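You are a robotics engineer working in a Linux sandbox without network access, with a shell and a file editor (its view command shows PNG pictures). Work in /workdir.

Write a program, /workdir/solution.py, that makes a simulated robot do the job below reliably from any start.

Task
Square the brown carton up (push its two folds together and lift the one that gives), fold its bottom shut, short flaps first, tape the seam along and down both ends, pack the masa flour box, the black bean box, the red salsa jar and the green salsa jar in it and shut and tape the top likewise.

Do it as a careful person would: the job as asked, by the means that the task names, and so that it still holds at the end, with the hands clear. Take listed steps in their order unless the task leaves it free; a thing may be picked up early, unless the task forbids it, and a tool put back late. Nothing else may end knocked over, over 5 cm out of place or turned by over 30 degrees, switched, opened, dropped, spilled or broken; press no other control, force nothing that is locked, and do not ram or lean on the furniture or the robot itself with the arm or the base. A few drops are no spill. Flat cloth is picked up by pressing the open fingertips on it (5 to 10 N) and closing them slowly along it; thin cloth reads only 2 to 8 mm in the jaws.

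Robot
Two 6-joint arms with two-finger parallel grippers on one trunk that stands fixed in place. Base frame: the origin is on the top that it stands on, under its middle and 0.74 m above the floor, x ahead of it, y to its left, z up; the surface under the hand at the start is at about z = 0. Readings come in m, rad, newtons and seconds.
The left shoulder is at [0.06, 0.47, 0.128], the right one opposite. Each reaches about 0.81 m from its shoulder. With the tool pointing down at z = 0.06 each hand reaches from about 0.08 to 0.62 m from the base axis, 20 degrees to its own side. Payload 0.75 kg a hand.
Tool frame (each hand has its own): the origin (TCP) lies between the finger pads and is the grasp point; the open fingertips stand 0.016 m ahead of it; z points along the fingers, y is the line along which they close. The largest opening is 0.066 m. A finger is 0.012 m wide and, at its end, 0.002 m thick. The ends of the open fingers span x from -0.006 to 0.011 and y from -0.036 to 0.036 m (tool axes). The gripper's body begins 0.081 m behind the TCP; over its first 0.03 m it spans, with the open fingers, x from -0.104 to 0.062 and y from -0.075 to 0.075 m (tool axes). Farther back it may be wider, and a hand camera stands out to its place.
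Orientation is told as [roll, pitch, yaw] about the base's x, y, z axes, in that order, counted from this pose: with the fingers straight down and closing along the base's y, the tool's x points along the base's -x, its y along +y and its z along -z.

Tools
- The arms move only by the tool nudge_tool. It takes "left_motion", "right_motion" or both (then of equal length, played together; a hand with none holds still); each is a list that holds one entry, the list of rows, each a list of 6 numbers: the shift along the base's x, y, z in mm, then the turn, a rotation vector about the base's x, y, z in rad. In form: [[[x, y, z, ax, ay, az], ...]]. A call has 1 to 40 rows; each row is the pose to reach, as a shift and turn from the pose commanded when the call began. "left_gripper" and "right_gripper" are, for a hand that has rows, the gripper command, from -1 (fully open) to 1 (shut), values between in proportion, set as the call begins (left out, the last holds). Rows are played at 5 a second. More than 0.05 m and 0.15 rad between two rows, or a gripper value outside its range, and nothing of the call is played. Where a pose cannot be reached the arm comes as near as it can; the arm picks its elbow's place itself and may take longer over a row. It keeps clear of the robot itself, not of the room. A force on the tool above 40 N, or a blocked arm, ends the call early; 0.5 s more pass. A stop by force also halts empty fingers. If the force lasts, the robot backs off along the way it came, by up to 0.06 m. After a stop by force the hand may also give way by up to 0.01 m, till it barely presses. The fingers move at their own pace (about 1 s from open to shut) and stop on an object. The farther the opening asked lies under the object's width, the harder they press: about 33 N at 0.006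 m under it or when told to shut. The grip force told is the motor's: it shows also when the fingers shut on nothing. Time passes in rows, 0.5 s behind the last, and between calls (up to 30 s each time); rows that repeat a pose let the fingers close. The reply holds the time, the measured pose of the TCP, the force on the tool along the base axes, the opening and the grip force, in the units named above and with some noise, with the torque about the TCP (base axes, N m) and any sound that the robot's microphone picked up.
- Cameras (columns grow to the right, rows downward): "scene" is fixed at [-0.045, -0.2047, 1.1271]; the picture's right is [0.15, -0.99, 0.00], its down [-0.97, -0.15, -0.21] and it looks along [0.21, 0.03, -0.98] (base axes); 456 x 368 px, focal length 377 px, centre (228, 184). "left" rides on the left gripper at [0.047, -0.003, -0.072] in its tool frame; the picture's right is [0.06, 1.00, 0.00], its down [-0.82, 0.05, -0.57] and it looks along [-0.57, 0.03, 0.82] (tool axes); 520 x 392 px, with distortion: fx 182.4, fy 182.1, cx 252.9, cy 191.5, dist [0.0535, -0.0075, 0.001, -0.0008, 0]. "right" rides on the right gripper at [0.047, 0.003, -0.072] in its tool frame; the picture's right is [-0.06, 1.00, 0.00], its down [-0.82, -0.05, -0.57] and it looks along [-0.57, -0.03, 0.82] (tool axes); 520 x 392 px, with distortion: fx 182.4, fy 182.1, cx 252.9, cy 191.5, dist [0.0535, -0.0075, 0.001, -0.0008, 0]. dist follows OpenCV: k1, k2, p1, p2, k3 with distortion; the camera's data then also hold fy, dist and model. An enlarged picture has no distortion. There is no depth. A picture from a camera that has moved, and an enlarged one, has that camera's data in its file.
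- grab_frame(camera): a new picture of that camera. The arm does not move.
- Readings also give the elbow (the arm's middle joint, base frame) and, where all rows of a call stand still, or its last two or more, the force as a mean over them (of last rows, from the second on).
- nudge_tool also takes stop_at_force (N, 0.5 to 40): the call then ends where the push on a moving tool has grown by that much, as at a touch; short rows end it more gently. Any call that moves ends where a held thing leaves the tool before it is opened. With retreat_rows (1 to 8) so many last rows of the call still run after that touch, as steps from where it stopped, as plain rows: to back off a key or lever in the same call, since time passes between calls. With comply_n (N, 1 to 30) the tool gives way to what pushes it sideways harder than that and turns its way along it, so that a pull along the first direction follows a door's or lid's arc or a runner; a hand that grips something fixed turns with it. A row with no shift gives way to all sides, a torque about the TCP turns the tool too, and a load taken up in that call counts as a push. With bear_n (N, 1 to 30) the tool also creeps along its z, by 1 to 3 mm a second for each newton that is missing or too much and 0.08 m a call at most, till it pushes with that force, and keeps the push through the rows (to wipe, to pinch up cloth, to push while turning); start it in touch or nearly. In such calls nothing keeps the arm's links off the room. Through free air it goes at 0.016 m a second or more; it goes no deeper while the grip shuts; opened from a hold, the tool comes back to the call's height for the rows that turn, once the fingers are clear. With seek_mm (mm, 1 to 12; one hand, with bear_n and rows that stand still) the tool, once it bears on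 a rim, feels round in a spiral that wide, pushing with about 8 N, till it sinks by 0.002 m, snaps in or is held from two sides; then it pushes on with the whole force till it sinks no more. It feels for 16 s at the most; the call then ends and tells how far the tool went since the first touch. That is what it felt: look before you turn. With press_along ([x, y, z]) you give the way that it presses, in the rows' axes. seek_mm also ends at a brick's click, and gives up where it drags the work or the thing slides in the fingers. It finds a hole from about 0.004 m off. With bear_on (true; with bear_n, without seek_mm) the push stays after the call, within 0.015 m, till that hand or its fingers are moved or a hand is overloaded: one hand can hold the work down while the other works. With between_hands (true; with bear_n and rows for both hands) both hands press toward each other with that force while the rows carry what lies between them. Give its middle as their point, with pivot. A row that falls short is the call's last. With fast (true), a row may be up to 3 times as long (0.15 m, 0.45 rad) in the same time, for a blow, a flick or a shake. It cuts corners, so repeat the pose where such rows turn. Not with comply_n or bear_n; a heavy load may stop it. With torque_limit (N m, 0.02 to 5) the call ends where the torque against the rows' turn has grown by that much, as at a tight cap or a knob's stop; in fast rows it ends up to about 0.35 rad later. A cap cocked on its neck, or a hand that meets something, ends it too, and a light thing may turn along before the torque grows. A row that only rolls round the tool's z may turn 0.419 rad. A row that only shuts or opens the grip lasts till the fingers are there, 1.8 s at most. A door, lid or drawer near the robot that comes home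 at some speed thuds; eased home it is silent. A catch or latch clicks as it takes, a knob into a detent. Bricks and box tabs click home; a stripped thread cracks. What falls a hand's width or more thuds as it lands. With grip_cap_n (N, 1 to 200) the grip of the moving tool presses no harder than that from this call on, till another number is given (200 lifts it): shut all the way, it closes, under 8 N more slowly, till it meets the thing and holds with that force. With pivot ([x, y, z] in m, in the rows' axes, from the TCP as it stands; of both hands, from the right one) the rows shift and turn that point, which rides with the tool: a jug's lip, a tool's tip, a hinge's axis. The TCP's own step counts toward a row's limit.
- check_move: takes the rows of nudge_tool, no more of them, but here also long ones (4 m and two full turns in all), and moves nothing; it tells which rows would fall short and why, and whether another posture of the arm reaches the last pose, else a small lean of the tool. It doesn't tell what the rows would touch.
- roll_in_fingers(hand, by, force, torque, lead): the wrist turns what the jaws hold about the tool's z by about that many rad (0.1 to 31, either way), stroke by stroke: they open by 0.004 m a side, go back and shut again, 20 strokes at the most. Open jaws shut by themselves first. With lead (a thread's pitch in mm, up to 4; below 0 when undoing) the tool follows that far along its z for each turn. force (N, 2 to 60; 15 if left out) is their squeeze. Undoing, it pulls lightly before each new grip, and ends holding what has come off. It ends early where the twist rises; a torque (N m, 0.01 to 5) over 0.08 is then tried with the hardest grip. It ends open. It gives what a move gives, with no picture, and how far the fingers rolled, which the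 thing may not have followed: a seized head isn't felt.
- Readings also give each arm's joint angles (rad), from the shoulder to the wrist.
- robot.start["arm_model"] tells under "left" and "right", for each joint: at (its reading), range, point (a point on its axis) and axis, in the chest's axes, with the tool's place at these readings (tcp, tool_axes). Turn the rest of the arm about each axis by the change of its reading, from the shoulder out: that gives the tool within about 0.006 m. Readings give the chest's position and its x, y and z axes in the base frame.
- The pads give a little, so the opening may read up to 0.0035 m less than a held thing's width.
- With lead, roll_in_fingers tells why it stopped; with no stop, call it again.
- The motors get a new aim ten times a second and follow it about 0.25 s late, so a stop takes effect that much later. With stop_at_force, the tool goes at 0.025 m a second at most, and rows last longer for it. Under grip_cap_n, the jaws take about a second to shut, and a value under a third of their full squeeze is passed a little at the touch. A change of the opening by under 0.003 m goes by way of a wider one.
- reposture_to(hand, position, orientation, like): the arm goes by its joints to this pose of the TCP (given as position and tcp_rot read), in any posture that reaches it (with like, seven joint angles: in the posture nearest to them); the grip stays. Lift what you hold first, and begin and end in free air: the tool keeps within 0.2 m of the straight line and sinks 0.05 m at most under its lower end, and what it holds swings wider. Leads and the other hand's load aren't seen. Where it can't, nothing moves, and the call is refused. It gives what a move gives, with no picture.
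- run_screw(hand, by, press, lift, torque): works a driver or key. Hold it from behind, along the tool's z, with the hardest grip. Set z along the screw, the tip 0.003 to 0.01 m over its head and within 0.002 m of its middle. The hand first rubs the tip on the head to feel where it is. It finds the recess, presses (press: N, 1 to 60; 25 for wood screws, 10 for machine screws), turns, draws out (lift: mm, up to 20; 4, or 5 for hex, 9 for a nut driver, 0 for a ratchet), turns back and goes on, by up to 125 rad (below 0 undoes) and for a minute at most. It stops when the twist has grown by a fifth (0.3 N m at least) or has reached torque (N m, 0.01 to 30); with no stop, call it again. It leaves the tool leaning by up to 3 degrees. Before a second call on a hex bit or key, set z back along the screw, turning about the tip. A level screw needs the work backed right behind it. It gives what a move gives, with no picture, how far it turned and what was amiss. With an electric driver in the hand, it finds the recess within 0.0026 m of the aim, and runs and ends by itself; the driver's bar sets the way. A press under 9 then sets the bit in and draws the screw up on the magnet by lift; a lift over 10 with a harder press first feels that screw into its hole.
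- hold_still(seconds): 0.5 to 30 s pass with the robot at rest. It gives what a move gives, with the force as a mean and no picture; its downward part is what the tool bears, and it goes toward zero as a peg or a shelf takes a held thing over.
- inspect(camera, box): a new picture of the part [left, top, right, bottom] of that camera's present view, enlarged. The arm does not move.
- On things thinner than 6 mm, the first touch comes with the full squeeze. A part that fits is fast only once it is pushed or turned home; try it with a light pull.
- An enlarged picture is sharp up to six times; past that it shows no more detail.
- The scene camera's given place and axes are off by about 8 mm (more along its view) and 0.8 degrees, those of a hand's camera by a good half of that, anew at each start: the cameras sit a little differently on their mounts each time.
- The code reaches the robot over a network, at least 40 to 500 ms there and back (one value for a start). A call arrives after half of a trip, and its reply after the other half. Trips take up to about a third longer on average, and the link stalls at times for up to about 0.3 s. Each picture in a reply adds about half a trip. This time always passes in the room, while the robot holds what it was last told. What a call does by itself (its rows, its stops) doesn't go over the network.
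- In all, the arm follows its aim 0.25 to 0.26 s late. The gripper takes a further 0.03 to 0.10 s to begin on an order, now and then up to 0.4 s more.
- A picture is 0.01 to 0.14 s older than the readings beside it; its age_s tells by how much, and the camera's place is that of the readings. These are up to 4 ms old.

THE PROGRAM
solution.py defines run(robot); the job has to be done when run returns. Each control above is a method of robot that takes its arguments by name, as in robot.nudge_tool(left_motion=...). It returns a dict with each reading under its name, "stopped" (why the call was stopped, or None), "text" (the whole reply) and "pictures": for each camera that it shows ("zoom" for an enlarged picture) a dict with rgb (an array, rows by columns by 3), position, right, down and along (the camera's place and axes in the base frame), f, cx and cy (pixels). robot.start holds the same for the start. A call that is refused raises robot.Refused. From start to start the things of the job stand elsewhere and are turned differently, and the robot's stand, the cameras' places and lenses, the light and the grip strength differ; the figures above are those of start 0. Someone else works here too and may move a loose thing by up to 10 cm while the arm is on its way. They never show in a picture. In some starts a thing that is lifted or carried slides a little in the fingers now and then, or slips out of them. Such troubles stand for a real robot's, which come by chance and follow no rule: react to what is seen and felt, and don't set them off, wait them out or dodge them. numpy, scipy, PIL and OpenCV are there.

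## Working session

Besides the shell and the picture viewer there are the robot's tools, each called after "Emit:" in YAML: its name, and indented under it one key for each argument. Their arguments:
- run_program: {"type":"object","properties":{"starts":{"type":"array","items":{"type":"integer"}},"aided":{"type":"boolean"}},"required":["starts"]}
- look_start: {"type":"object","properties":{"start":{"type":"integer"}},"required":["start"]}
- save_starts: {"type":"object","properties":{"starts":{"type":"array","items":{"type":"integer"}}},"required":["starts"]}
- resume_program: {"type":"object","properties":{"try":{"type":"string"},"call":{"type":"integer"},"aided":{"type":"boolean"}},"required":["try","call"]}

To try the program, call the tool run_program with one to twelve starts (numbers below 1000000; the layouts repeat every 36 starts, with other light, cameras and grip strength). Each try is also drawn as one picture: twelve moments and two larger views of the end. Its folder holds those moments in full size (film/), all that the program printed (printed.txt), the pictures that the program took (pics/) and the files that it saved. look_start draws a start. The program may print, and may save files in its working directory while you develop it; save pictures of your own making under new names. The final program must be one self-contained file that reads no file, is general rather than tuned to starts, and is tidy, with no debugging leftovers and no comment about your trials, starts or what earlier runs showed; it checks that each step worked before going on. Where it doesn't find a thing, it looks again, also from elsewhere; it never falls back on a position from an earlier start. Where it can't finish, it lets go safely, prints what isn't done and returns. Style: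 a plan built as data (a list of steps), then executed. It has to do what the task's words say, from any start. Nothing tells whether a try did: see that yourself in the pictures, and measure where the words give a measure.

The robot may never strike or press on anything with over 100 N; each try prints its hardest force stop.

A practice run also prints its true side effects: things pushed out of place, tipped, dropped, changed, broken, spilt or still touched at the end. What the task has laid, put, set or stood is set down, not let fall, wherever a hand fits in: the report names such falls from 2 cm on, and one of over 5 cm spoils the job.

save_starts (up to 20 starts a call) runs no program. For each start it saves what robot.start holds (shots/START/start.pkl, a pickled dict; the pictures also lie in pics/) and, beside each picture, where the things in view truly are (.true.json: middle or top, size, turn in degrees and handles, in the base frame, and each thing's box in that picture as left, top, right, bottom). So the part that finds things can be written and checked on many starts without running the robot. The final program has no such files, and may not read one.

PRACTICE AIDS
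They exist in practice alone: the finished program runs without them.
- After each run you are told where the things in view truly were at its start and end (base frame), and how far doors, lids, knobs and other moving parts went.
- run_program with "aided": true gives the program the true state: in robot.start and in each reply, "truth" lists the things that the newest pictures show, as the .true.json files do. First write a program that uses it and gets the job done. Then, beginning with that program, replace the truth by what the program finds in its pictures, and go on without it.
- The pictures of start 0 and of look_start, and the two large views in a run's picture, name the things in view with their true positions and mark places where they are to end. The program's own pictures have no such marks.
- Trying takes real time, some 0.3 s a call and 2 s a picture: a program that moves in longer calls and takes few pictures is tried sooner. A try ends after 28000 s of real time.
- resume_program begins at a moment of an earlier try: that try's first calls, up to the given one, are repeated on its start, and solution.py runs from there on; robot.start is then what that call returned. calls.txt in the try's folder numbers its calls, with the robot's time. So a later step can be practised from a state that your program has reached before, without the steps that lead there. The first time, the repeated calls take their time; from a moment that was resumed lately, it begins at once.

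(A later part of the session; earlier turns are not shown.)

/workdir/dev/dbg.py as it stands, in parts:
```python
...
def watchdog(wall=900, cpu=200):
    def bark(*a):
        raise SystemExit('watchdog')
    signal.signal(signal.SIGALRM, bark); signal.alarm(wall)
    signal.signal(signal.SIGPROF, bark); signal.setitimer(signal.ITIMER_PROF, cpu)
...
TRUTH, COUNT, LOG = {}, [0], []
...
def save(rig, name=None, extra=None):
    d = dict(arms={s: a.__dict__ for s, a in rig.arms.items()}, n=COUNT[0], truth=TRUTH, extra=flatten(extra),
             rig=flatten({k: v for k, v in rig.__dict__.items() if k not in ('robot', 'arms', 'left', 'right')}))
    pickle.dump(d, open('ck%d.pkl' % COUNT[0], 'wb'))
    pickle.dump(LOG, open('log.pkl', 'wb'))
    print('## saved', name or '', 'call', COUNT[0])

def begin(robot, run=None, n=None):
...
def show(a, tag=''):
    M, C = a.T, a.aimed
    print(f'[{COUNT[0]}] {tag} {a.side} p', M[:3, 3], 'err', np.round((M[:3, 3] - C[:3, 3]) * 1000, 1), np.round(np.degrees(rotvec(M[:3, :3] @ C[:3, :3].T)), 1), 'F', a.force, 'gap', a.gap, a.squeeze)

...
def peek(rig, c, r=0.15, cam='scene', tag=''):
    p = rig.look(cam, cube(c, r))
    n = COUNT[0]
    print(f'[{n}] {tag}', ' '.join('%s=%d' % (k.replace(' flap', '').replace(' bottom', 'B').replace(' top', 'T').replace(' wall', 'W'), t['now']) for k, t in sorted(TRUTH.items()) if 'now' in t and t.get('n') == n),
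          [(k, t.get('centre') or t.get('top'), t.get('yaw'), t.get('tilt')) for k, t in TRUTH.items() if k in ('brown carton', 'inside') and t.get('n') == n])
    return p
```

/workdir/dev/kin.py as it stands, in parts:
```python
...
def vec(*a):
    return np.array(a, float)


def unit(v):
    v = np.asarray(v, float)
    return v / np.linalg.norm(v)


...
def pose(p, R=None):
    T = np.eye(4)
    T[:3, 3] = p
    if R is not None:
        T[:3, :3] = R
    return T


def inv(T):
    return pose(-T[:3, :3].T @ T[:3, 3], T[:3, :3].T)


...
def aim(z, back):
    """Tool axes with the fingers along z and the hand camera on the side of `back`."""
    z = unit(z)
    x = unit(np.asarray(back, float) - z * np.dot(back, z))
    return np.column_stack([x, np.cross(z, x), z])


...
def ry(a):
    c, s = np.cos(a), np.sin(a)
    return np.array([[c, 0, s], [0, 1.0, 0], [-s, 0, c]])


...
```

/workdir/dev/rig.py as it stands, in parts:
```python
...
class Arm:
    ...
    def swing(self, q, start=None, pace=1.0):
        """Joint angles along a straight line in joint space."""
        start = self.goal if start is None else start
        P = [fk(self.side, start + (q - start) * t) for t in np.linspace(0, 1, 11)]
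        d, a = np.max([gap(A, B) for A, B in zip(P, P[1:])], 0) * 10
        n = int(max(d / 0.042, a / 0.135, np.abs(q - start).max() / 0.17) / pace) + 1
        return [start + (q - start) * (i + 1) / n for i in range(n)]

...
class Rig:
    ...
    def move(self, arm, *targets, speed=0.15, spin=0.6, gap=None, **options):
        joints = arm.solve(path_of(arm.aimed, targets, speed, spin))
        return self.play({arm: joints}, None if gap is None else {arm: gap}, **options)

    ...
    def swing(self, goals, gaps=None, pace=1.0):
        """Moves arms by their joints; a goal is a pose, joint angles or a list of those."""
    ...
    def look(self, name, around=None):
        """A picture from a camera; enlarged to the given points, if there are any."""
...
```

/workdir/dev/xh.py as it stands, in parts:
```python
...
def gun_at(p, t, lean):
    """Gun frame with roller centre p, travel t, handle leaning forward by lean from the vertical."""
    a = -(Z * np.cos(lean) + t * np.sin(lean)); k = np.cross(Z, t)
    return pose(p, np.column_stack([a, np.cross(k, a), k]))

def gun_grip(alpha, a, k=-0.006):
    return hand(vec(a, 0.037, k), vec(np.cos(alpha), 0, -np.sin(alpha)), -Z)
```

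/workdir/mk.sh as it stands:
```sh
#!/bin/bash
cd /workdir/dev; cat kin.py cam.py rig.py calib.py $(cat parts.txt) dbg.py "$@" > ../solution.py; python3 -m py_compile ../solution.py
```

```bash
cd /workdir/dev; cat calib.py dbg.py xh.py e7.py e4.py; cat ../mont.py
```

```text
def twist(x):
    return pose(x[:3], Rot.from_rotvec(x[3:6]).as_matrix())


def corners(middle, half):
    return np.asarray(middle) + np.array([[i, j, k] for i in (-1, 1) for j in (-1, 1) for k in (-1, 1)]) * half


def grey(rgb):
    return cv2.cvtColor(rgb, cv2.COLOR_RGB2GRAY)


def sheet_map(camera, sheet, size, scale):
    """For each cell of a grid on the plane `sheet`, the pixel that shows it."""
    u, v = np.meshgrid(np.arange(size[0]), np.arange(size[1]))
    grid = np.stack([(u - size[0] / 2) / scale, (v - size[1] / 2) / scale, u * 0], -1)
    return camera.project(at(sheet, grid)).astype(np.float32)


def flatten_on(camera, px):
    return grey(cv2.remap(camera.rgb, px[..., 0], px[..., 1], cv2.INTER_CUBIC))


def match_sheets(a, b):
    """The homography between two flattened views, with the matches that bear it out."""
    sift = cv2.SIFT_create(contrastThreshold=0.02)
    (ka, da), (kb, db) = (sift.detectAndCompute(cv2.normalize(g, None, 0, 255, cv2.NORM_MINMAX), None) for g in (a, b))
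    if min(len(ka), len(kb)) < 10:
        return None
    pairs = [m for m, n in cv2.BFMatcher().knnMatch(da, db, k=2) if m.distance < 0.82 * n.distance]
    if len(pairs) < 10:
        return None
    pa, pb = np.float32([ka[m.queryIdx].pt for m in pairs]), np.float32([kb[m.trainIdx].pt for m in pairs])
    H, good = cv2.findHomography(pa, pb, cv2.RANSAC, 3)
    if H is None or good.sum() < 10 or not 0.3 < np.linalg.det(H[:2, :2]) < 3:
        return None
    return H, pa[good[:, 0] > 0], pb[good[:, 0] > 0]


def sample(field, points):
    points = np.asarray(points, np.float32)
    return np.stack([map_coordinates(field[..., k], points.T[::-1], order=1) for k in range(field.shape[-1])], -1)


def triangulate(cameras, pixels):
    A, b = 0, 0
    for camera, px in zip(cameras, pixels):
        d = camera.rays(px)
        across = np.eye(3) - d[..., :, None] * d[..., None, :]
        A, b = A + across, b + across @ camera.T[:3, 3]
    return np.linalg.solve(A, b[..., None])[..., 0]


def sheet_pose(middle, normal):
    right = unit(np.cross(Z, normal))
    return pose(middle, np.column_stack([right, np.cross(-normal, right), -normal]))


def locate_sheet(scene, views, guess):
    """The leaflet's plane, from what the scene camera and the hand views see of it."""
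    maps = [sheet_map(c, guess, (900, 640), 1000) for c in [scene] + views]
    flats = [flatten_on(c, m) for c, m in zip([scene] + views, maps)]
    middles, normals = [], []
    for view, px, flat in zip(views, maps[1:], flats[1:]):
        found = match_sheets(flats[0], flat)
        if found and len(found[1]) >= 15:
            P = triangulate((scene, view), (sample(maps[0], found[1]), sample(px, found[2])))
            normal = np.linalg.svd(P - P.mean(0), full_matrices=False)[2][2]
            normals.append(normal * np.sign(normal[2]))
            middles.append(P)
    if not middles:
        return None
    return sheet_pose(np.percentile(np.vstack(middles), [3, 97], axis=0).mean(0), unit(np.median(normals, 0)))


def track_sheet(scene, views, sheet):
    """Marks of the leaflet: their scene pixels and, for each view, which of them it shows and where."""
    size = (640, 480)
    maps = [sheet_map(c, sheet, size, 1300) for c in [scene] + views]
    flats = [flatten_on(c, m) for c, m in zip([scene] + views, maps)]
    model = cv2.GaussianBlur(flats[0].astype(np.float32), (0, 0), 1.5)
    marks = cv2.goodFeaturesToTrack(model[50:-50, 50:-50], 160, 0.03, 17)[:, 0].astype(int) + 50
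    seen = []
    for view, px, flat in zip(views, maps[1:], flats[1:]):
        found, ids, places = match_sheets(flats[0], flat), [], []
        if found:
            px = cv2.warpPerspective(px, found[0], size, flags=cv2.INTER_LINEAR | cv2.WARP_INVERSE_MAP)
            image = cv2.GaussianBlur(flatten_on(view, px).astype(np.float32), (0, 0), 1.5)
            for j, (u, v) in enumerate(marks):
                patch = image[v - 22:v + 23, u - 22:u + 23]
                s = cv2.matchTemplate(patch, model[v - 16:v + 17, u - 16:u + 17], cv2.TM_CCOEFF_NORMED)
                b, a = np.unravel_index(s.argmax(), s.shape)
                if s.max() > 0.85 and 0 < min(a, b) and max(a, b) < 12 and patch.min() > 5:
                    da = (s[b, a - 1] - s[b, a + 1]) / 2 / (s[b, a - 1] - 2 * s[b, a] + s[b, a + 1] - 1e-9)
                    db = (s[b - 1, a] - s[b + 1, a]) / 2 / (s[b - 1, a] - 2 * s[b, a] + s[b + 1, a] - 1e-9)
                    ids.append(j)
                    places.append((u + a - 6 + da, v + b - 6 + db))
        seen.append((ids, sample(px, places)) if len(ids) >= 12 else None)
    return maps[0][marks[:, 1], marks[:, 0]], seen


def adjust(rig, scene, shots, sheet):
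    """Fits the joints' zero errors and the cameras' mounts to the views of the leaflet."""
    marks, seen = track_sheet(scene, [view for _, _, view in shots], sheet)
    rays = scene.local_rays(marks)
    used = [(arm, fk(arm.side, raw), raw, view) + s for (arm, raw, view), s in zip(shots, seen) if s]
    spread = np.r_[[0.008] * 3, [0.01] * 3, 1, 1, 1, np.tile(np.r_[[0.03] * 6, [0.003] * 3, [0.005] * 3], 2)]
    first = {'left': 9, 'right': 21}

    def places(x):
        S, L = scene.T @ twist(x[:6]), sheet @ twist(vec(0, 0, x[6], x[7], x[8], 0))
        d = rays @ S[:3, :3].T
        return S[:3, 3] + d * ((L[:3, 3] - S[:3, 3]) @ L[:3, 2] / (d @ L[:3, 2]))[:, None]

    def misfit(x):
        P, out = places(x), []
        for arm, told, raw, view, ids, px in used:
            k, mount = first[arm.side], rig.mounts[arm.side]
            T = fk(arm.side, raw + x[k:k + 6]) @ mount @ twist(x[k + 6:k + 12]) @ inv(told @ mount) @ view.told
            out.append(((view.project(P[ids], T) - px) * 182 / view.K[0, 0] * 4 / np.sqrt(len(ids))).ravel())
        return np.concatenate(out + [x / spread * 0.08])

    if min(sum(u[0] is arm for u in used) for arm in rig.arms.values()) < 4:
        return None
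    fit = least_squares(misfit, np.zeros(33), loss='soft_l1', f_scale=0.2, x_scale=spread.clip(0, 0.03), max_nfev=25)
    return fit.x, np.median(abs(fit.fun)), places(fit.x)[np.unique(np.concatenate([u[4] for u in used]))], len(used)


# Where the hand stands, how it is rolled about its line of sight, and how far that line lies off the camera's axis.
VIEWS = {
    'right': [((0.24, -0.30, 0.30), 0.0, -0.35), ((0.24, -0.42, 0.17), 0.5, 0.40), ((0.30, -0.20, 0.24), -0.4, 0.40),
              ((0.30, -0.05, 0.16), 0.5, 0.35), ((0.20, -0.10, 0.17), -0.5, -0.30), ((0.19, -0.22, 0.14), 0.1, 0.30),
              ((0.20, -0.38, 0.26), -0.3, -0.25)],
    'left': [((0.30, 0.18, 0.24), 0.0, -0.30), ((0.28, 0.02, 0.17), 0.4, -0.30), ((0.24, -0.08, 0.18), -0.5, 0.30),
             ((0.20, -0.02, 0.26), 0.5, 0.35), ((0.17, 0.12, 0.15), -0.4, -0.25), ((0.33, 0.08, 0.14), 0.0, 0.35),
             ((0.26, 0.24, 0.15), 0.5, 0.30)]}
REST = {'left': vec(-0.55, -0.55, 1.95, 0, 1.55, 0), 'right': vec(0.35, -0.75, 2.1, 0, 1.6, 0)}


def view_pose(point, target, roll, off):
    sight = unit(target - vec(*point) - 0.06 * Z)
    return pose(point, aim(sight, rot(sight, roll) @ -Z) @ ry(0.607 - off))


def calibrate(rig):
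    """Learns the true hand and camera poses by looking at the leaflet from many postures."""
    sheet = sheet_pose(vec(0.54, -0.28, 0.13), unit(vec(-2, 0, 1)))
    shots, scene = [], None
    rig.swing({rig.left: REST['left'], rig.right: REST['right']})
    for arm in (rig.right, rig.left):
        for i, (point, roll, off) in enumerate(VIEWS[arm.side]):
            if i == 0 and scene is None:
                scene = rig.look('scene', at(sheet, corners(np.zeros(3), vec(0.32, 0.22, 0.04))))
            q = ik(arm.side, view_pose(point, sheet[:3, 3], roll, off))
            if margin(q) < 0.08:
                continue
            rig.swing({arm: [q, q]})
            around = at(sheet, corners(np.zeros(3), vec(0.26, 0.18, 0))) if arm is rig.left else None
            shots.append((arm, arm.raw, rig.look(arm.side, around)))
            if arm is rig.right and i in (2, 6):
                found = locate_sheet(scene, [s[2] for s in shots], sheet)
                sheet = sheet if found is None else found
        rig.swing({arm: REST[arm.side]})
    scene = rig.look('scene', at(sheet, corners(np.zeros(3), vec(0.23, 0.17, 0))))
    result = adjust(rig, scene, shots, sheet)
    if result is None or result[1] > 0.2:
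        raise Trouble('the leaflet could not be matched for the calibration')
    x, _, rig.leaflet, _ = result
    rig.scene.T = scene.T @ twist(x[:6]) @ inv(scene.T) @ rig.scene.T
    for arm, k in ((rig.left, 9), (rig.right, 21)):
        arm.offset, arm.lens = x[k:k + 6], twist(x[k + 6:k + 12])
        arm.goal = arm.goal + arm.offset
    return result


import pickle, os, time, signal, traceback
np.set_printoptions(precision=4, suppress=True, linewidth=170)


def watchdog(wall=900, cpu=200):
    def bark(*a):
        raise SystemExit('watchdog')
    signal.signal(signal.SIGALRM, bark); signal.alarm(wall)
    signal.signal(signal.SIGPROF, bark); signal.setitimer(signal.ITIMER_PROF, cpu)
watchdog()

TRUTH, COUNT, LOG = {}, [0], []
_call = Rig.call
def _logged(self, name, **args):
    COUNT[0] += 1
    r = _call(self, name, **args)
    for t in r.get('truth') or []:
        TRUTH[t['name'].replace('brown carton ', '')] = dict(t, n=COUNT[0])
    if name == 'nudge_tool':
        odd = [l for l in r['text'].split('\n') if not l.startswith(('left_', 'right_', 'chest', 'clock')) and 'joints allow' not in l and 'stops so far' not in l]
        if odd or r['stopped']:
            print('   !!', COUNT[0], odd)
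        LOG.append({a.side: (a.goal.copy(), a.q, a.lean.copy(), 0, a.force) for a in self.arms.values() if a.side + '_motion' in args})
    return r
Rig.call = _logged

def flatten(o):
    if isinstance(o, Arm): return ('@arm', o.side)
    if isinstance(o, Rig): return ('@rig',)
    if type(o).__module__ == Rig.__module__ and hasattr(o, '__dict__') and not callable(o):
        return ('@obj', type(o).__name__, {k: flatten(v) for k, v in o.__dict__.items()})
    if isinstance(o, dict): return {k: flatten(v) for k, v in o.items()}
    if isinstance(o, list): return [flatten(v) for v in o]
    return o

def inflate(o, rig):
    if isinstance(o, tuple) and o and isinstance(o[0], str):
        if o[0] == '@arm': return rig.arms[o[1]]
        if o[0] == '@rig': return rig
        if o[0] == '@obj':
            x = globals()[o[1]].__new__(globals()[o[1]]); x.__dict__.update(inflate(o[2], rig)); return x
    if isinstance(o, dict): return {k: inflate(v, rig) for k, v in o.items()}
    if isinstance(o, list): return [inflate(v, rig) for v in o]
    return o

def save(rig, name=None, extra=None):
    d = dict(arms={s: a.__dict__ for s, a in rig.arms.items()}, n=COUNT[0], truth=TRUTH, extra=flatten(extra),
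             rig=flatten({k: v for k, v in rig.__dict__.items() if k not in ('robot', 'arms', 'left', 'right')}))
    pickle.dump(d, open('ck%d.pkl' % COUNT[0], 'wb'))
    pickle.dump(LOG, open('log.pkl', 'wb'))
    print('## saved', name or '', 'call', COUNT[0])

def begin(robot, run=None, n=None):
    for t in robot.start.get('truth') or []:
        TRUTH[t['name'].replace('brown carton ', '')] = t
    if run is None:
        return Rig(robot), None
    import glob
    d = pickle.load(open(glob.glob('/workdir/runs/%03d_*/ck%d.pkl' % (run, n))[0], 'rb'))
    rig = Rig.__new__(Rig); rig.robot = robot; rig.arms = {}
    for s in SIDES:
        rig.arms[s] = Arm.__new__(Arm); rig.arms[s].__dict__.update(d['arms'][s])
    rig.left, rig.right = rig.arms['left'], rig.arms['right']
    rig.__dict__.update(inflate(d['rig'], rig)); COUNT[0] = d['n']
    TRUTH.update({**d['truth'], **TRUTH})
    return rig, inflate(d['extra'], rig)

def show(a, tag=''):
    M, C = a.T, a.aimed
    print(f'[{COUNT[0]}] {tag} {a.side} p', M[:3, 3], 'err', np.round((M[:3, 3] - C[:3, 3]) * 1000, 1), np.round(np.degrees(rotvec(M[:3, :3] @ C[:3, :3].T)), 1), 'F', a.force, 'gap', a.gap, a.squeeze)

def cube(c, r):
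    return np.asarray(c) + np.array([[i, j, k] for i in (-1, 1) for j in (-1, 1) for k in (-1, 1)]) * r

def peek(rig, c, r=0.15, cam='scene', tag=''):
    p = rig.look(cam, cube(c, r))
    n = COUNT[0]
    print(f'[{n}] {tag}', ' '.join('%s=%d' % (k.replace(' flap', '').replace(' bottom', 'B').replace(' top', 'T').replace(' wall', 'W'), t['now']) for k, t in sorted(TRUTH.items()) if 'now' in t and t.get('n') == n),
          [(k, t.get('centre') or t.get('top'), t.get('yaw'), t.get('tilt')) for k, t in TRUTH.items() if k in ('brown carton', 'inside') and t.get('n') == n])
    return p


def down(p, yaw=0.0):
    return pose(p, rz(yaw) @ DOWN)

def hand(p, z, back):
    return pose(p, aim(z, back))

def best_yaw(arm, p, yaw, any_yaw=False):
    out = np.arctan2(*(p - SHOULDER[arm.side])[1::-1])
    return out if any_yaw else out + wrap(2 * (yaw - out)) / 2

def shift(T, *d):
    return pose(T[:3, 3] + (vec(*d) if len(d) == 3 else d[0]), T[:3, :3])

def carry(rig, arm, p, yaw, to, yaw2, jar):
    p, to = vec(p[0], p[1], 0.052), vec(to[0], to[1], 0.052)
    A, B = down(p, best_yaw(arm, p, yaw, jar)), down(to, best_yaw(arm, to, yaw2, jar))
    rig.swing({arm: shift(A, 0, 0, 0.07)}, {arm: OPEN}); rig.settle(arm)
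    rig.move(arm, A); show(arm, 'at')
    rig.grip(arm, 0); show(arm, 'grip')
    rig.move(arm, shift(A, 0, 0, 0.085))
    rig.swing({arm: shift(B, 0, 0, 0.085)})
    rig.move(arm, B); show(arm, 'put')
    rig.grip(arm, OPEN)
    rig.move(arm, shift(B, 0, 0, 0.07))

def tip(p, R):
    return pose(p - R[:, 2] * 0.016, R)

def gun_truth():
    g = TRUTH['red tape gun']
    h = np.array(g['handles'][0]); c = np.array(g['centre'])
    yaw = np.radians(g['yaw']); R = rz(yaw)
    return pose(vec(c[0], c[1], 0.03) + R @ vec(0.141, -0.055, 0), R)

def gun_at(p, t, lean):
    """Gun frame with roller centre p, travel t, handle leaning forward by lean from the vertical."""
    a = -(Z * np.cos(lean) + t * np.sin(lean)); k = np.cross(Z, t)
    return pose(p, np.column_stack([a, np.cross(k, a), k]))

def gun_grip(alpha, a, k=-0.006):
    return hand(vec(a, 0.037, k), vec(np.cos(alpha), 0, -np.sin(alpha)), -Z)
def run(robot):
    watchdog(600)
    rig, _ = begin(robot, 9, 118)
    L, R = rig.left, rig.right
    rig.look('right')
    G = gun_truth(); H = gun_grip(np.radians(35), -0.235)
    A = G @ H
    q = ik('right', shift(A, 0, 0, 0.08)); print(q, ik('right', A))
    rig.swing({R: q}); rig.settle(R)
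    rig.move(R, A, speed=0.06); rig.settle(R); show(R); rig.look('right'); rig.grip(R, 0); show(R)
    save(rig, extra=(G, H))
    rig.move(R, shift(A, 0, 0, 0.03), speed=0.03); show(R)
    rig.look('right'); print(TRUTH['red tape gun'])
    rig.move(R, shift(A, 0, 0, 0.10), speed=0.05); show(R)
    rig.look('right'); print(TRUTH['red tape gun'])
    peek(rig, G[:3, 3] + vec(0, 0.15, 0.1), 0.2)
    save(rig, extra=(G, H))
def run(robot):
    watchdog(600)
    rig, _ = begin(robot, 9, 118)
    L, R = rig.left, rig.right
    w = TRUTH['back wall']; u = np.cross(w['axis'], Z); u = unit(u * np.sign(u[1])); rf = np.array(w['pivot']) * vec(1, 1, 0); lf = rf + 0.36 * u
    RL, RR = aim(-u * 0.5 - Z, u), aim(u * 0.5 - Z, -u)
    rig.swing({L: tip(lf + 0.025 * u + 0.05 * Z, RL), R: tip(rf - 0.025 * u + 0.05 * Z, RR)}); rig.settle(L, R)
    rig.move_both([tip(lf + 0.025 * u + 0.007 * Z, RL)], [tip(rf - 0.025 * u + 0.007 * Z, RR)]); rig.settle(L, R); show(L); show(R)
    for d in (0.012, 0.006, 0.002, -0.002):
        rig.move_both([tip(lf + d * u + 0.007 * Z, RL)], [tip(rf - d * u + 0.007 * Z, RR)]); show(L); show(R)
    peek(rig, (0.25, 0, 0), 0.2)
    save(rig)
    hinge = rf + 0.15 * u
    for a in (8, 20, 35, 50, 70, 90):
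        a = np.radians(a)
        rig.move(R, tip(hinge + 0.146 * (-u * np.cos(a) + Z * np.sin(a)) + 0.005 * Z, RR), speed=0.05); show(R)
        peek(rig, (0.25, 0, 0.05), 0.2)
    rig.move(R, shift(R.aimed, 0, -0.1, 0.0), speed=0.05)
    peek(rig, (0.25, 0, 0.05), 0.2)
#!/usr/bin/env python3
"""mont.py run pattern cols width [first:last:step] -> tmp/m.png"""
import sys, glob, cv2, numpy as np, os
run = sorted(glob.glob(f'/workdir/runs/{sys.argv[1]}*'))[-1] if sys.argv[1]!='last' else sorted(glob.glob('/workdir/runs/*'))[-1]
fs=[]
for pat in sys.argv[2].split(','):
    fs += glob.glob(f'{run}/pics/*{pat}*.png') if not pat.startswith('/') else glob.glob(f'{run}{pat}')
fs=sorted(set(fs), key=lambda f:(int(''.join(c for c in os.path.basename(f).split('_')[0] if c.isdigit()) or 0),f))
cols, w = int(sys.argv[3]), int(sys.argv[4])
if len(sys.argv) > 5:
    a=sys.argv[5]
    if ':' in a: fs = fs[slice(*[int(x) if x else None for x in a.split(':')])]
    elif '-' in a:
        lo,hi=map(int,a.split('-')); fs=[f for f in fs if lo<=int(os.path.basename(f).split('_')[0])<=hi]
    else: fs=[f for f in fs if int(os.path.basename(f).split('_')[0]) in map(int,a.split(','))]
h = int(w * 0.78)
ims = []
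for f in fs:
    im = cv2.resize(cv2.imread(f), (w, h), interpolation=cv2.INTER_AREA)
    cv2.putText(im, os.path.basename(f)[:-4], (3, 14), 0, 0.5, (0, 0, 255), 1)
    ims.append(im)
while len(ims) % cols: ims.append(np.zeros((h, w, 3), np.uint8))
cv2.imwrite('/workdir/tmp/m.png', np.vstack([np.hstack(ims[i:i + cols]) for i in range(0, len(ims), cols)]))
print(run, len(fs))
```

View /workdir/start0/pics/000_scene.png

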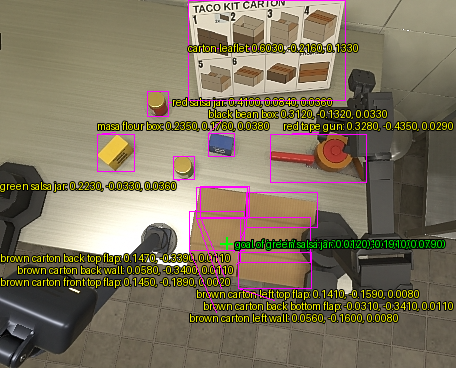

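```bash
cd /workdir; ls runs/013_start0 runs/013_start0/pics runs/013_start0/film; cat shots/0/pics/*scene*.true.json | head -c 6000
```

```text
runs/013_start0:
calls.txt
ck127.pkl
ck132.pkl
film
film.png
log.pkl
pics
printed.txt
solution.py

runs/013_start0/film:
00_235s.png
01_235s.png
02_235s.png
03_248s.png
04_248s.png
05_248s.png
06_248s.png
07_248s.png
08_248s.png
09_257s.png
10_257s.png
11_257s.png

runs/013_start0/pics:
153_zoom.json
153_zoom.png
154_right.json
154_right.png
162_right.json
162_right.png
165_right.json
165_right.png
167_right.json
167_right.png
168_zoom.json
168_zoom.png
{"time_s": 0.0, "things": [{"name": "masa flour box", "centre": [0.235, 0.176, 0.038], "size": [0.085, 0.045, 0.075], "yaw": 149.0, "tilt": 0, "foot_top_z": [0.0, 0.075], "box": [97, 134, 134, 171]}, {"name": "brown carton inside", "top": [0.012, -0.191, 0.079], "size": [0.198, 0.138], "yaw": -89.0}, {"name": "black bean box", "centre": [0.312, -0.132, 0.033], "size": [0.07, 0.04, 0.065], "yaw": 86.0, "tilt": 0, "foot_top_z": [0.0, 0.065], "box": [208, 133, 234, 156]}, {"name": "red salsa jar", "centre": [0.41, 0.084, 0.036], "size": [0.054, 0.054, 0.072], "yaw": 130.0, "tilt": 0, "foot_top_z": [0.0, 0.072], "box": [147, 91, 168, 116]}, {"name": "green salsa jar", "centre": [0.223, -0.033, 0.036], "size": [0.054, 0.054, 0.072], "yaw": 179.0, "tilt": 0, "foot_top_z": [0.0, 0.072], "box": [173, 156, 194, 179]}, {"name": "red tape gun", "centre": [0.328, -0.435, 0.029], "size": [0.307, 0.125, 0.058], "yaw": -87.0, "tilt": 0, "foot_top_z": [0.0, 0.058], "handles": [[0.305, -0.343, 0.029]], "box": [270, 134, 366, 182]}, {"name": "brown carton back top flap", "centre": [0.147, -0.339, 0.011], "handles": [[0.177, -0.339, 0.011]], "moves": "turns", "axis": [-0.01, 1.0, 0.0], "pivot": [0.109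, -0.34, 0.011], "now": 0.0, "shut_open": [90.0, 0.0], "box": [246, 192, 317, 227]}, {"name": "brown carton back wall", "centre": [0.058, -0.34, 0.011], "moves": "turns", "axis": [-1.0, -0.01, 0.0], "pivot": [0.059, -0.445, 0.009], "now": 178.0, "shut_open": [90.0, 0.0], "box": [240, 217, 310, 262]}, {"name": "brown carton front top flap", "centre": [0.145, -0.189, 0.002], "handles": [[0.175, -0.189, 0.002]], "moves": "turns", "axis": [0.01, -1.0, 0.0], "pivot": [0.107, -0.19, 0.002], "now": 0.0, "shut_open": [90.0, 0.0], "box": [200, 186, 249, 217]}, {"name": "brown carton left top flap", "centre": [0.141, -0.159, 0.008], "handles": [[0.171, -0.159, 0.008]], "moves": "turns", "axis": [-0.01, 1.0, -0.03], "pivot": [0.103, -0.16, 0.008], "now": 0.0, "shut_open": [90.0, 0.0], "box": [196, 187, 247, 218]}, {"name": "brown carton back bottom flap", "centre": [-0.031, -0.341, 0.011], "handles": [[-0.06, -0.376, 0.011]], "moves": "turns", "axis": [0.01, -1.0, 0.0], "pivot": [0.007, -0.341, 0.011], "now": 0.0, "shut_open": [90.0, 0.0], "box": [238, 252, 311, 288]}, {"name": "carton leaflet", "centre": [0.603, -0.216, 0.133], "size": [0.42, 0.193, 0.265], "yaw": -76.0, "tilt": 0, "foot_top_z": [0.0, 0.265], "box": [188, 0, 345, 100]}, {"name": "brown carton left wall", "centre": [0.056, -0.16, 0.008], "moves": "turns", "axis": [-1.0, -0.01, 0.0], "pivot": [0.057, -0.235, 0.009], "now": 2.0, "shut_open": [90.0, 0.0], "box": [189, 211, 244, 250]}]}
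```

```bash
cd /workdir; ./mont.py 013 right,zoom 3 520; cat runs/013_start0/printed.txt
```

```text
/workdir/runs/013_start0 6
[ 0.831   0.3346  1.8516 -0.5575  1.7577  2.5861] [ 0.831   0.5092  1.896  -0.5467  1.571   2.7013]
[125]  right p [ 0.3206 -0.3387  0.0237] err [-0.4 -0.6 -0.3] [-0.4  0.1 -0. ] F [-1.9 -3.  -2.6] gap 0.0659 0.0
[127]  right p [ 0.3212 -0.338   0.0243] err [0.3 0.2 0.3] [-0.3 -0.2  0. ] F [-2.7 -3.9  0.7] gap 0.0217 32.7
## saved  call 127
[128]  right p [ 0.3203 -0.3374  0.0497] err [-0.7  0.7 -4.3] [0.  0.2 0.2] F [-0.8 -1.9 -8.7] gap 0.0217 33.3
{'name': 'red tape gun', 'centre': [0.334, -0.433, 0.045], 'size': [0.307, 0.125, 0.058], 'yaw': -92.0, 'tilt': 7, 'foot_top_z': [-0.002, 0.092], 'handles': [[0.321, -0.34, 0.056]], 'n': 129}
[130]  right p [ 0.3199 -0.3367  0.1186] err [-1.   1.5 -5.4] [0.2 0.5 0.2] F [-0.2 -1.  -8.4] gap 0.0219 33.5
{'name': 'red tape gun', 'centre': [0.334, -0.429, 0.087], 'size': [0.307, 0.125, 0.058], 'yaw': -93.0, 'tilt': 25, 'foot_top_z': [-0.005, 0.179], 'handles': [[0.321, -0.344, 0.126]], 'n': 131}
[132]  backB=0 backT=0 backW=178 frontB=0 frontT=0 leftB=0 leftT=0 leftW=2 [('brown carton', [0.252, 0.062, 0.002], -98.0, 0), ('inside', [0.208, 0.069, 0.079], -98.0, None)]
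## saved  call 132
```

View /workdir/tmp/m.png

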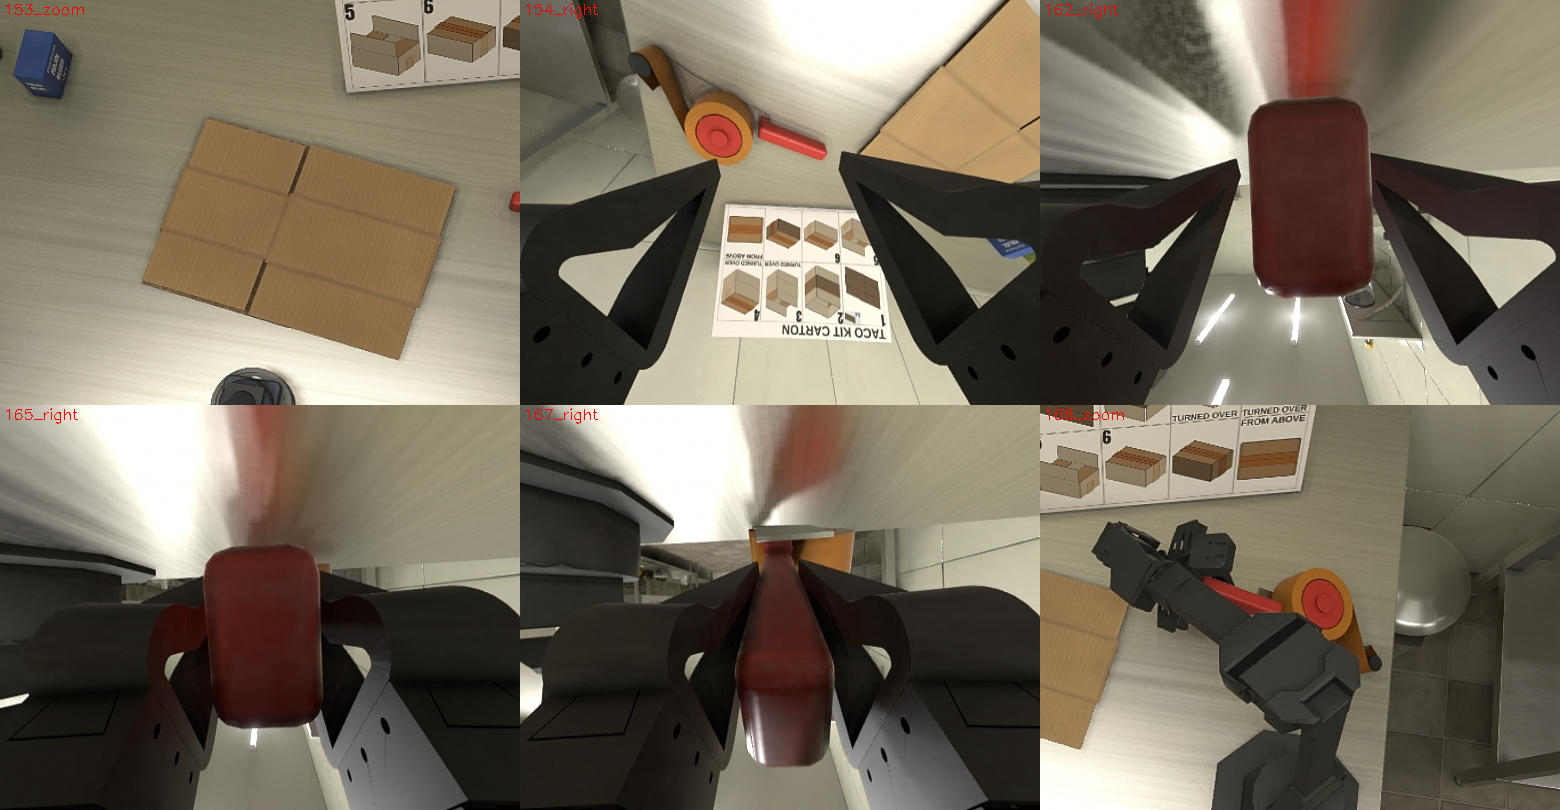

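View /workdir/runs/013_start0/film.png

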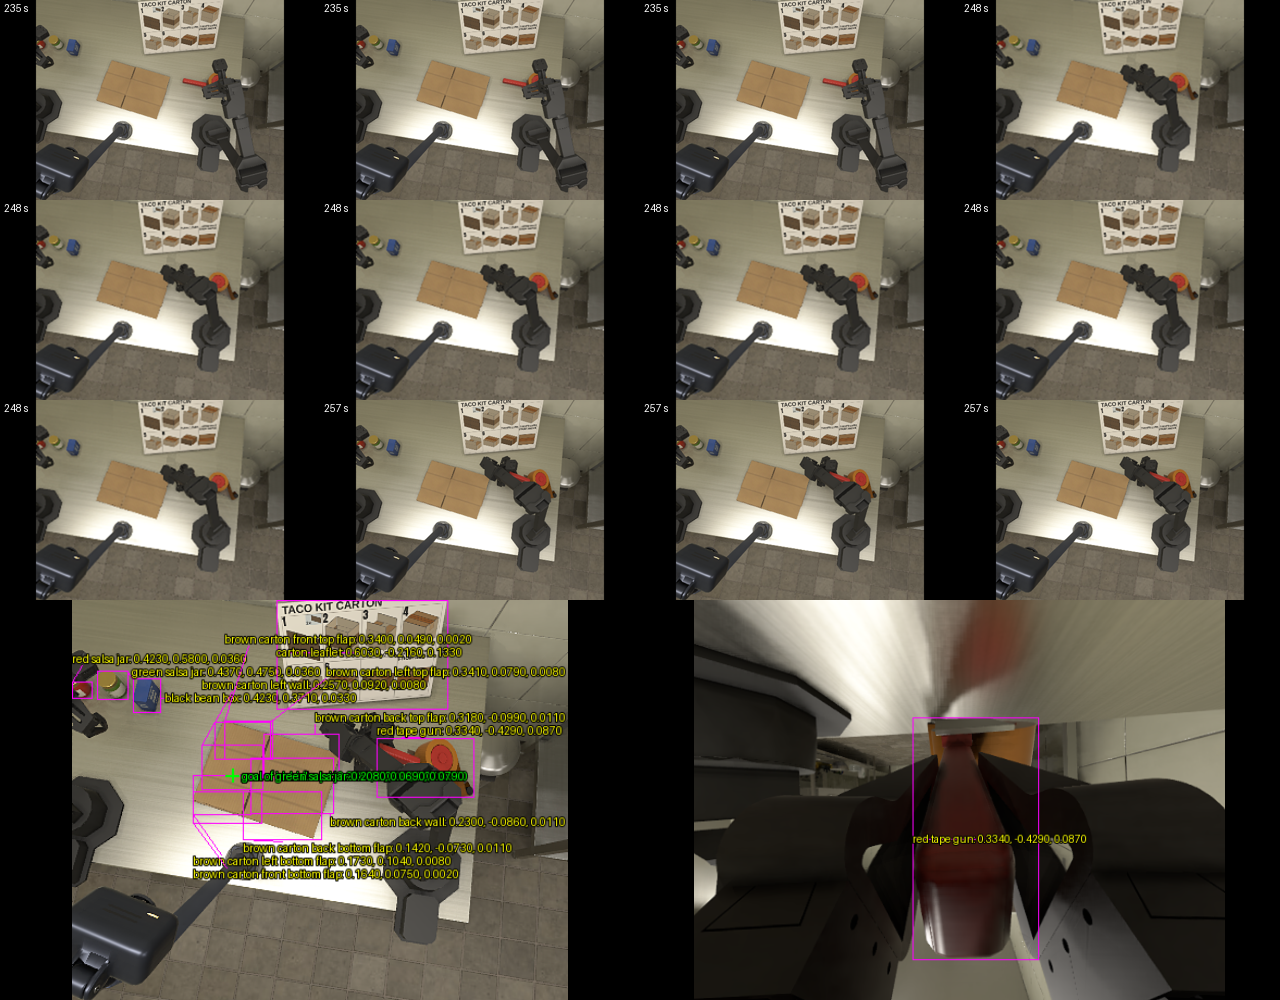

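```bash
cd /workdir/dev; cat >> xh.py <<'EOF'

def gun_in_hand(arm, nsign=None):
    """Gun frame from the truth's two points and the pinch axis."""
    g = TRUTH['red tape gun']; h = np.array(g['handles'][0]); c = np.array(g['centre'])
    n = arm.T[:3, 1] * np.sign(arm.T[:3, 1] @ (c - h) if nsign is None else nsign)
    d = c - h; a = unit(d - n * (d @ n))
    pitch = np.arctan2(d @ n, np.linalg.norm(d - n * (d @ n))) - np.arctan2(0.018, 0.093)
    R = np.column_stack([a, n, np.cross(a, n)])
    G = pose(h - R @ vec(-0.234, 0.037, 0), R)
    H = inv(G) @ arm.T
    print('  gun: roller', G[:3, 3], 'grip at', H[:3, 3], 'alpha %.1f pitch %.1f' % (np.degrees(np.arctan2(-H[2, 2], H[0, 2])), np.degrees(pitch)), 'gap', arm.gap)
    return G, H

def watch(rig, arm, eye, target, up=Z):
    """Puts the hand camera at eye, looking at target."""
    sight = unit(np.asarray(target) - eye)
    R = aim(sight, up) @ ry(0.607 - 0.3)
    rig.swing({arm: pose(eye - R @ vec(0.047, 0, -0.072), R)})
EOF
cat > e8.py <<'EOF'
def run(robot):
    watchdog(600)
    rig, (G, H) = begin(robot, 13, 132)
    L, R = rig.left, rig.right
    rig.look('right'); G, H = gun_in_hand(R)
    t = vec(-1, 0, 0)
    for al in (np.radians(20), 0):
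        T = gun_at(vec(0.33, -0.40, 0.04), t, 0) @ gun_grip(al, -0.235, 0)
        rig.move(R, T, speed=0.08, spin=0.4); show(R)
        rig.look('right'); G, H = gun_in_hand(R)
    T = gun_at(vec(0.36, -0.28, 0.04), t, 0) @ gun_grip(0, -0.235, 0)
    rig.move(R, T, speed=0.08, spin=0.4); show(R)
    rig.look('right'); G, H = gun_in_hand(R)
    watch(rig, L, vec(0.30, 0.02, 0.14), vec(0.33, -0.28, 0.1))
    rig.look('left'); peek(rig, G[:3, 3] + 0.03 * Z, 0.06, 'left')
    save(rig, extra=(G, H))
EOF
../mk.sh xh.py e8.py
```

```text
(no output)
```

Emit:
resume_program:
  try: "013_start0"
  call: 132
  aided: true

```text
start 0: the program ran to its end; ended at 276 s after 10 calls; force stops 1, the hardest at 40 N; side effects: kit gun is still touched; kit carton left top is still touched; picture: runs/014_start0/film.png
truly, at the start (base frame, m): masa flour box middle [0.235, 0.176, 0.038], turned 149.0 degrees; brown carton inside top [0.012, -0.191, 0.079], turned -89.0 degrees; black bean box middle [0.312, -0.132, 0.033], turned 86.0 degrees; red salsa jar middle [0.41, 0.084, 0.036], turned 130.0 degrees; green salsa jar middle [0.223, -0.033, 0.036], turned 179.0 degrees; red tape gun middle [0.328, -0.435, 0.029], turned -87.0 degrees; brown carton back top flap middle [0.147, -0.339, 0.011], turned to 0.0 degrees (shut 90.0, open 0.0); brown carton back wall middle [0.058, -0.34, 0.011], turned to 178.0 degrees (shut 90.0, open 0.0); brown carton front top flap middle [0.145, -0.189, 0.002], turned to 0.0 degrees (shut 90.0, open 0.0); brown carton left top flap middle [0.141, -0.159, 0.008], turned to 0.0 degrees (shut 90.0, open 0.0); brown carton back bottom flap middle [-0.031, -0.341, 0.011], turned to 0.0 degrees (shut 90.0, open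 0.0); carton leaflet middle [0.603, -0.216, 0.133], turned -76.0 degrees; brown carton left wall middle [0.056, -0.16, 0.008], turned to 2.0 degrees (shut 90.0, open 0.0)
truly, at the end (base frame, m): brown carton inside top [0.211, 0.052, 0.079], turned -97.0 degrees; black bean box middle [0.423, 0.371, 0.033], turned -179.0 degrees; red salsa jar middle [0.423, 0.58, 0.036], turned -166.0 degrees; green salsa jar middle [0.437, 0.475, 0.036], turned -109.0 degrees; red tape gun middle [0.414, -0.322, 0.188], turned -93.0 degrees; brown carton back top flap middle [0.324, -0.113, 0.011], turned to -0.1 degrees (shut 90.0, open 0.0); brown carton back wall middle [0.236, -0.102, 0.011], turned to 178.0 degrees (shut 90.0, open 0.0); brown carton front top flap middle [0.343, 0.035, 0.002], turned to 0.0 degrees (shut 90.0, open 0.0); brown carton left top flap middle [0.343, 0.066, 0.008], turned to 0.3 degrees (shut 90.0, open 0.0); brown carton left wall middle [0.259, 0.076, 0.008], turned to 2.0 degrees (shut 90.0, open 0.0); brown carton back bottom flap middle [0.148, -0.091, 0.011], turned to 0.0 degrees (shut 90.0, open 0.0); brown carton front bottom flap middle [0.167, 0.058, 0.002], turned to 0.1 degrees (shut 90.0, open 0.0); brown carton left bottom flap middle [0.174, 0.087, 0.008], turned to 0.0 degrees (shut 90.0, open 0.0); carton leaflet middle [0.603, -0.216, 0.133], turned -76.0 degrees
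truly, parts that move: brown carton back top flap turns from 90 (shut) to 0 (open) degrees: 0 at the start, -0.1 to 0 on the way, -0.1 at the end; brown carton back wall turns from 90 (shut) to 0 (open) degrees: 178 at the start, 178 to 178 on the way, 178 at the end; brown carton front top flap turns from 90 (shut) to 0 (open) degrees: 0 at the start, 0 to 0.1 on the way, 0 at the end; brown carton left top flap turns from 90 (shut) to 0 (open) degrees: 0 at the start, 0 to 0.3 on the way, 0.3 at the end; brown carton back bottom flap turns from 90 (shut) to 0 (open) degrees: 0 at the start, 0 to 0 on the way, 0 at the end; brown carton left wall turns from 90 (shut) to 0 (open) degrees: 2 at the start, 2 to 2 on the way, 2 at the end; brown carton left bottom flap turns from 90 (shut) to 0 (open) degrees: 0 at the start, 0 to 0 on the way, 0 at the end; brown carton right wall turns from 90 (shut) to 0 (open) degrees: 2 at the start, 2 to 2 on the way, 2 at the end
  gun: roller [ 0.2729 -0.5524  0.0273] grip at [-0.236   0.0357 -0.0102] alpha 9.8 pitch 0.3 gap 0.0219
[134]  right p [ 0.3664 -0.4005  0.2747] err [-0.6 -0.5 -0.3] [-0.8  0.3 -0.4] F [-6.9  0.6 -9.6] gap 0.0217 33.3
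  gun: roller [ 0.3296 -0.417   0.0393] grip at [-0.2359  0.0353 -0.0094] alpha 21.0 pitch -1.6 gap 0.0217
[136]  right p [ 0.3662 -0.3998  0.2753] err [-0.8  0.2  0.3] [ 0.   0.3 -0.3] F [-7.  -3.7 -8.9] gap 0.0217 33.1
  gun: roller [ 0.3294 -0.4948  0.0582] grip at [-0.237   0.0352 -0.0098] alpha 21.3 pitch -0.8 gap 0.0217
[138]  right p [ 0.3971 -0.2798  0.2739] err [ 0.1  0.2 -1.1] [-0.5  0.3 -0.1] F [ -7.9  -5.8 -10.6] gap 0.0217 33.6
  gun: roller [ 0.3599 -0.3741  0.0572] grip at [-0.2363  0.0361 -0.009 ] alpha 20.8 pitch -1.0 gap 0.0217
   !! 140 ['stopped in row 22 (left hand): the force on the tool passed its limit at 40 N (the readings are from after the stop); the commanded pose is now the measured one']
[142]  backB=0 backT=0 backW=178 frontB=0 frontT=0 leftB=0 leftT=0 leftW=2 [('inside', [0.211, 0.052, 0.079], -97.0, None)]
## saved  call 142
```

```bash
cd /workdir; ./mont.py 014 right,left,zoom 3 520
```

```text
/workdir/runs/014_start0 7
```

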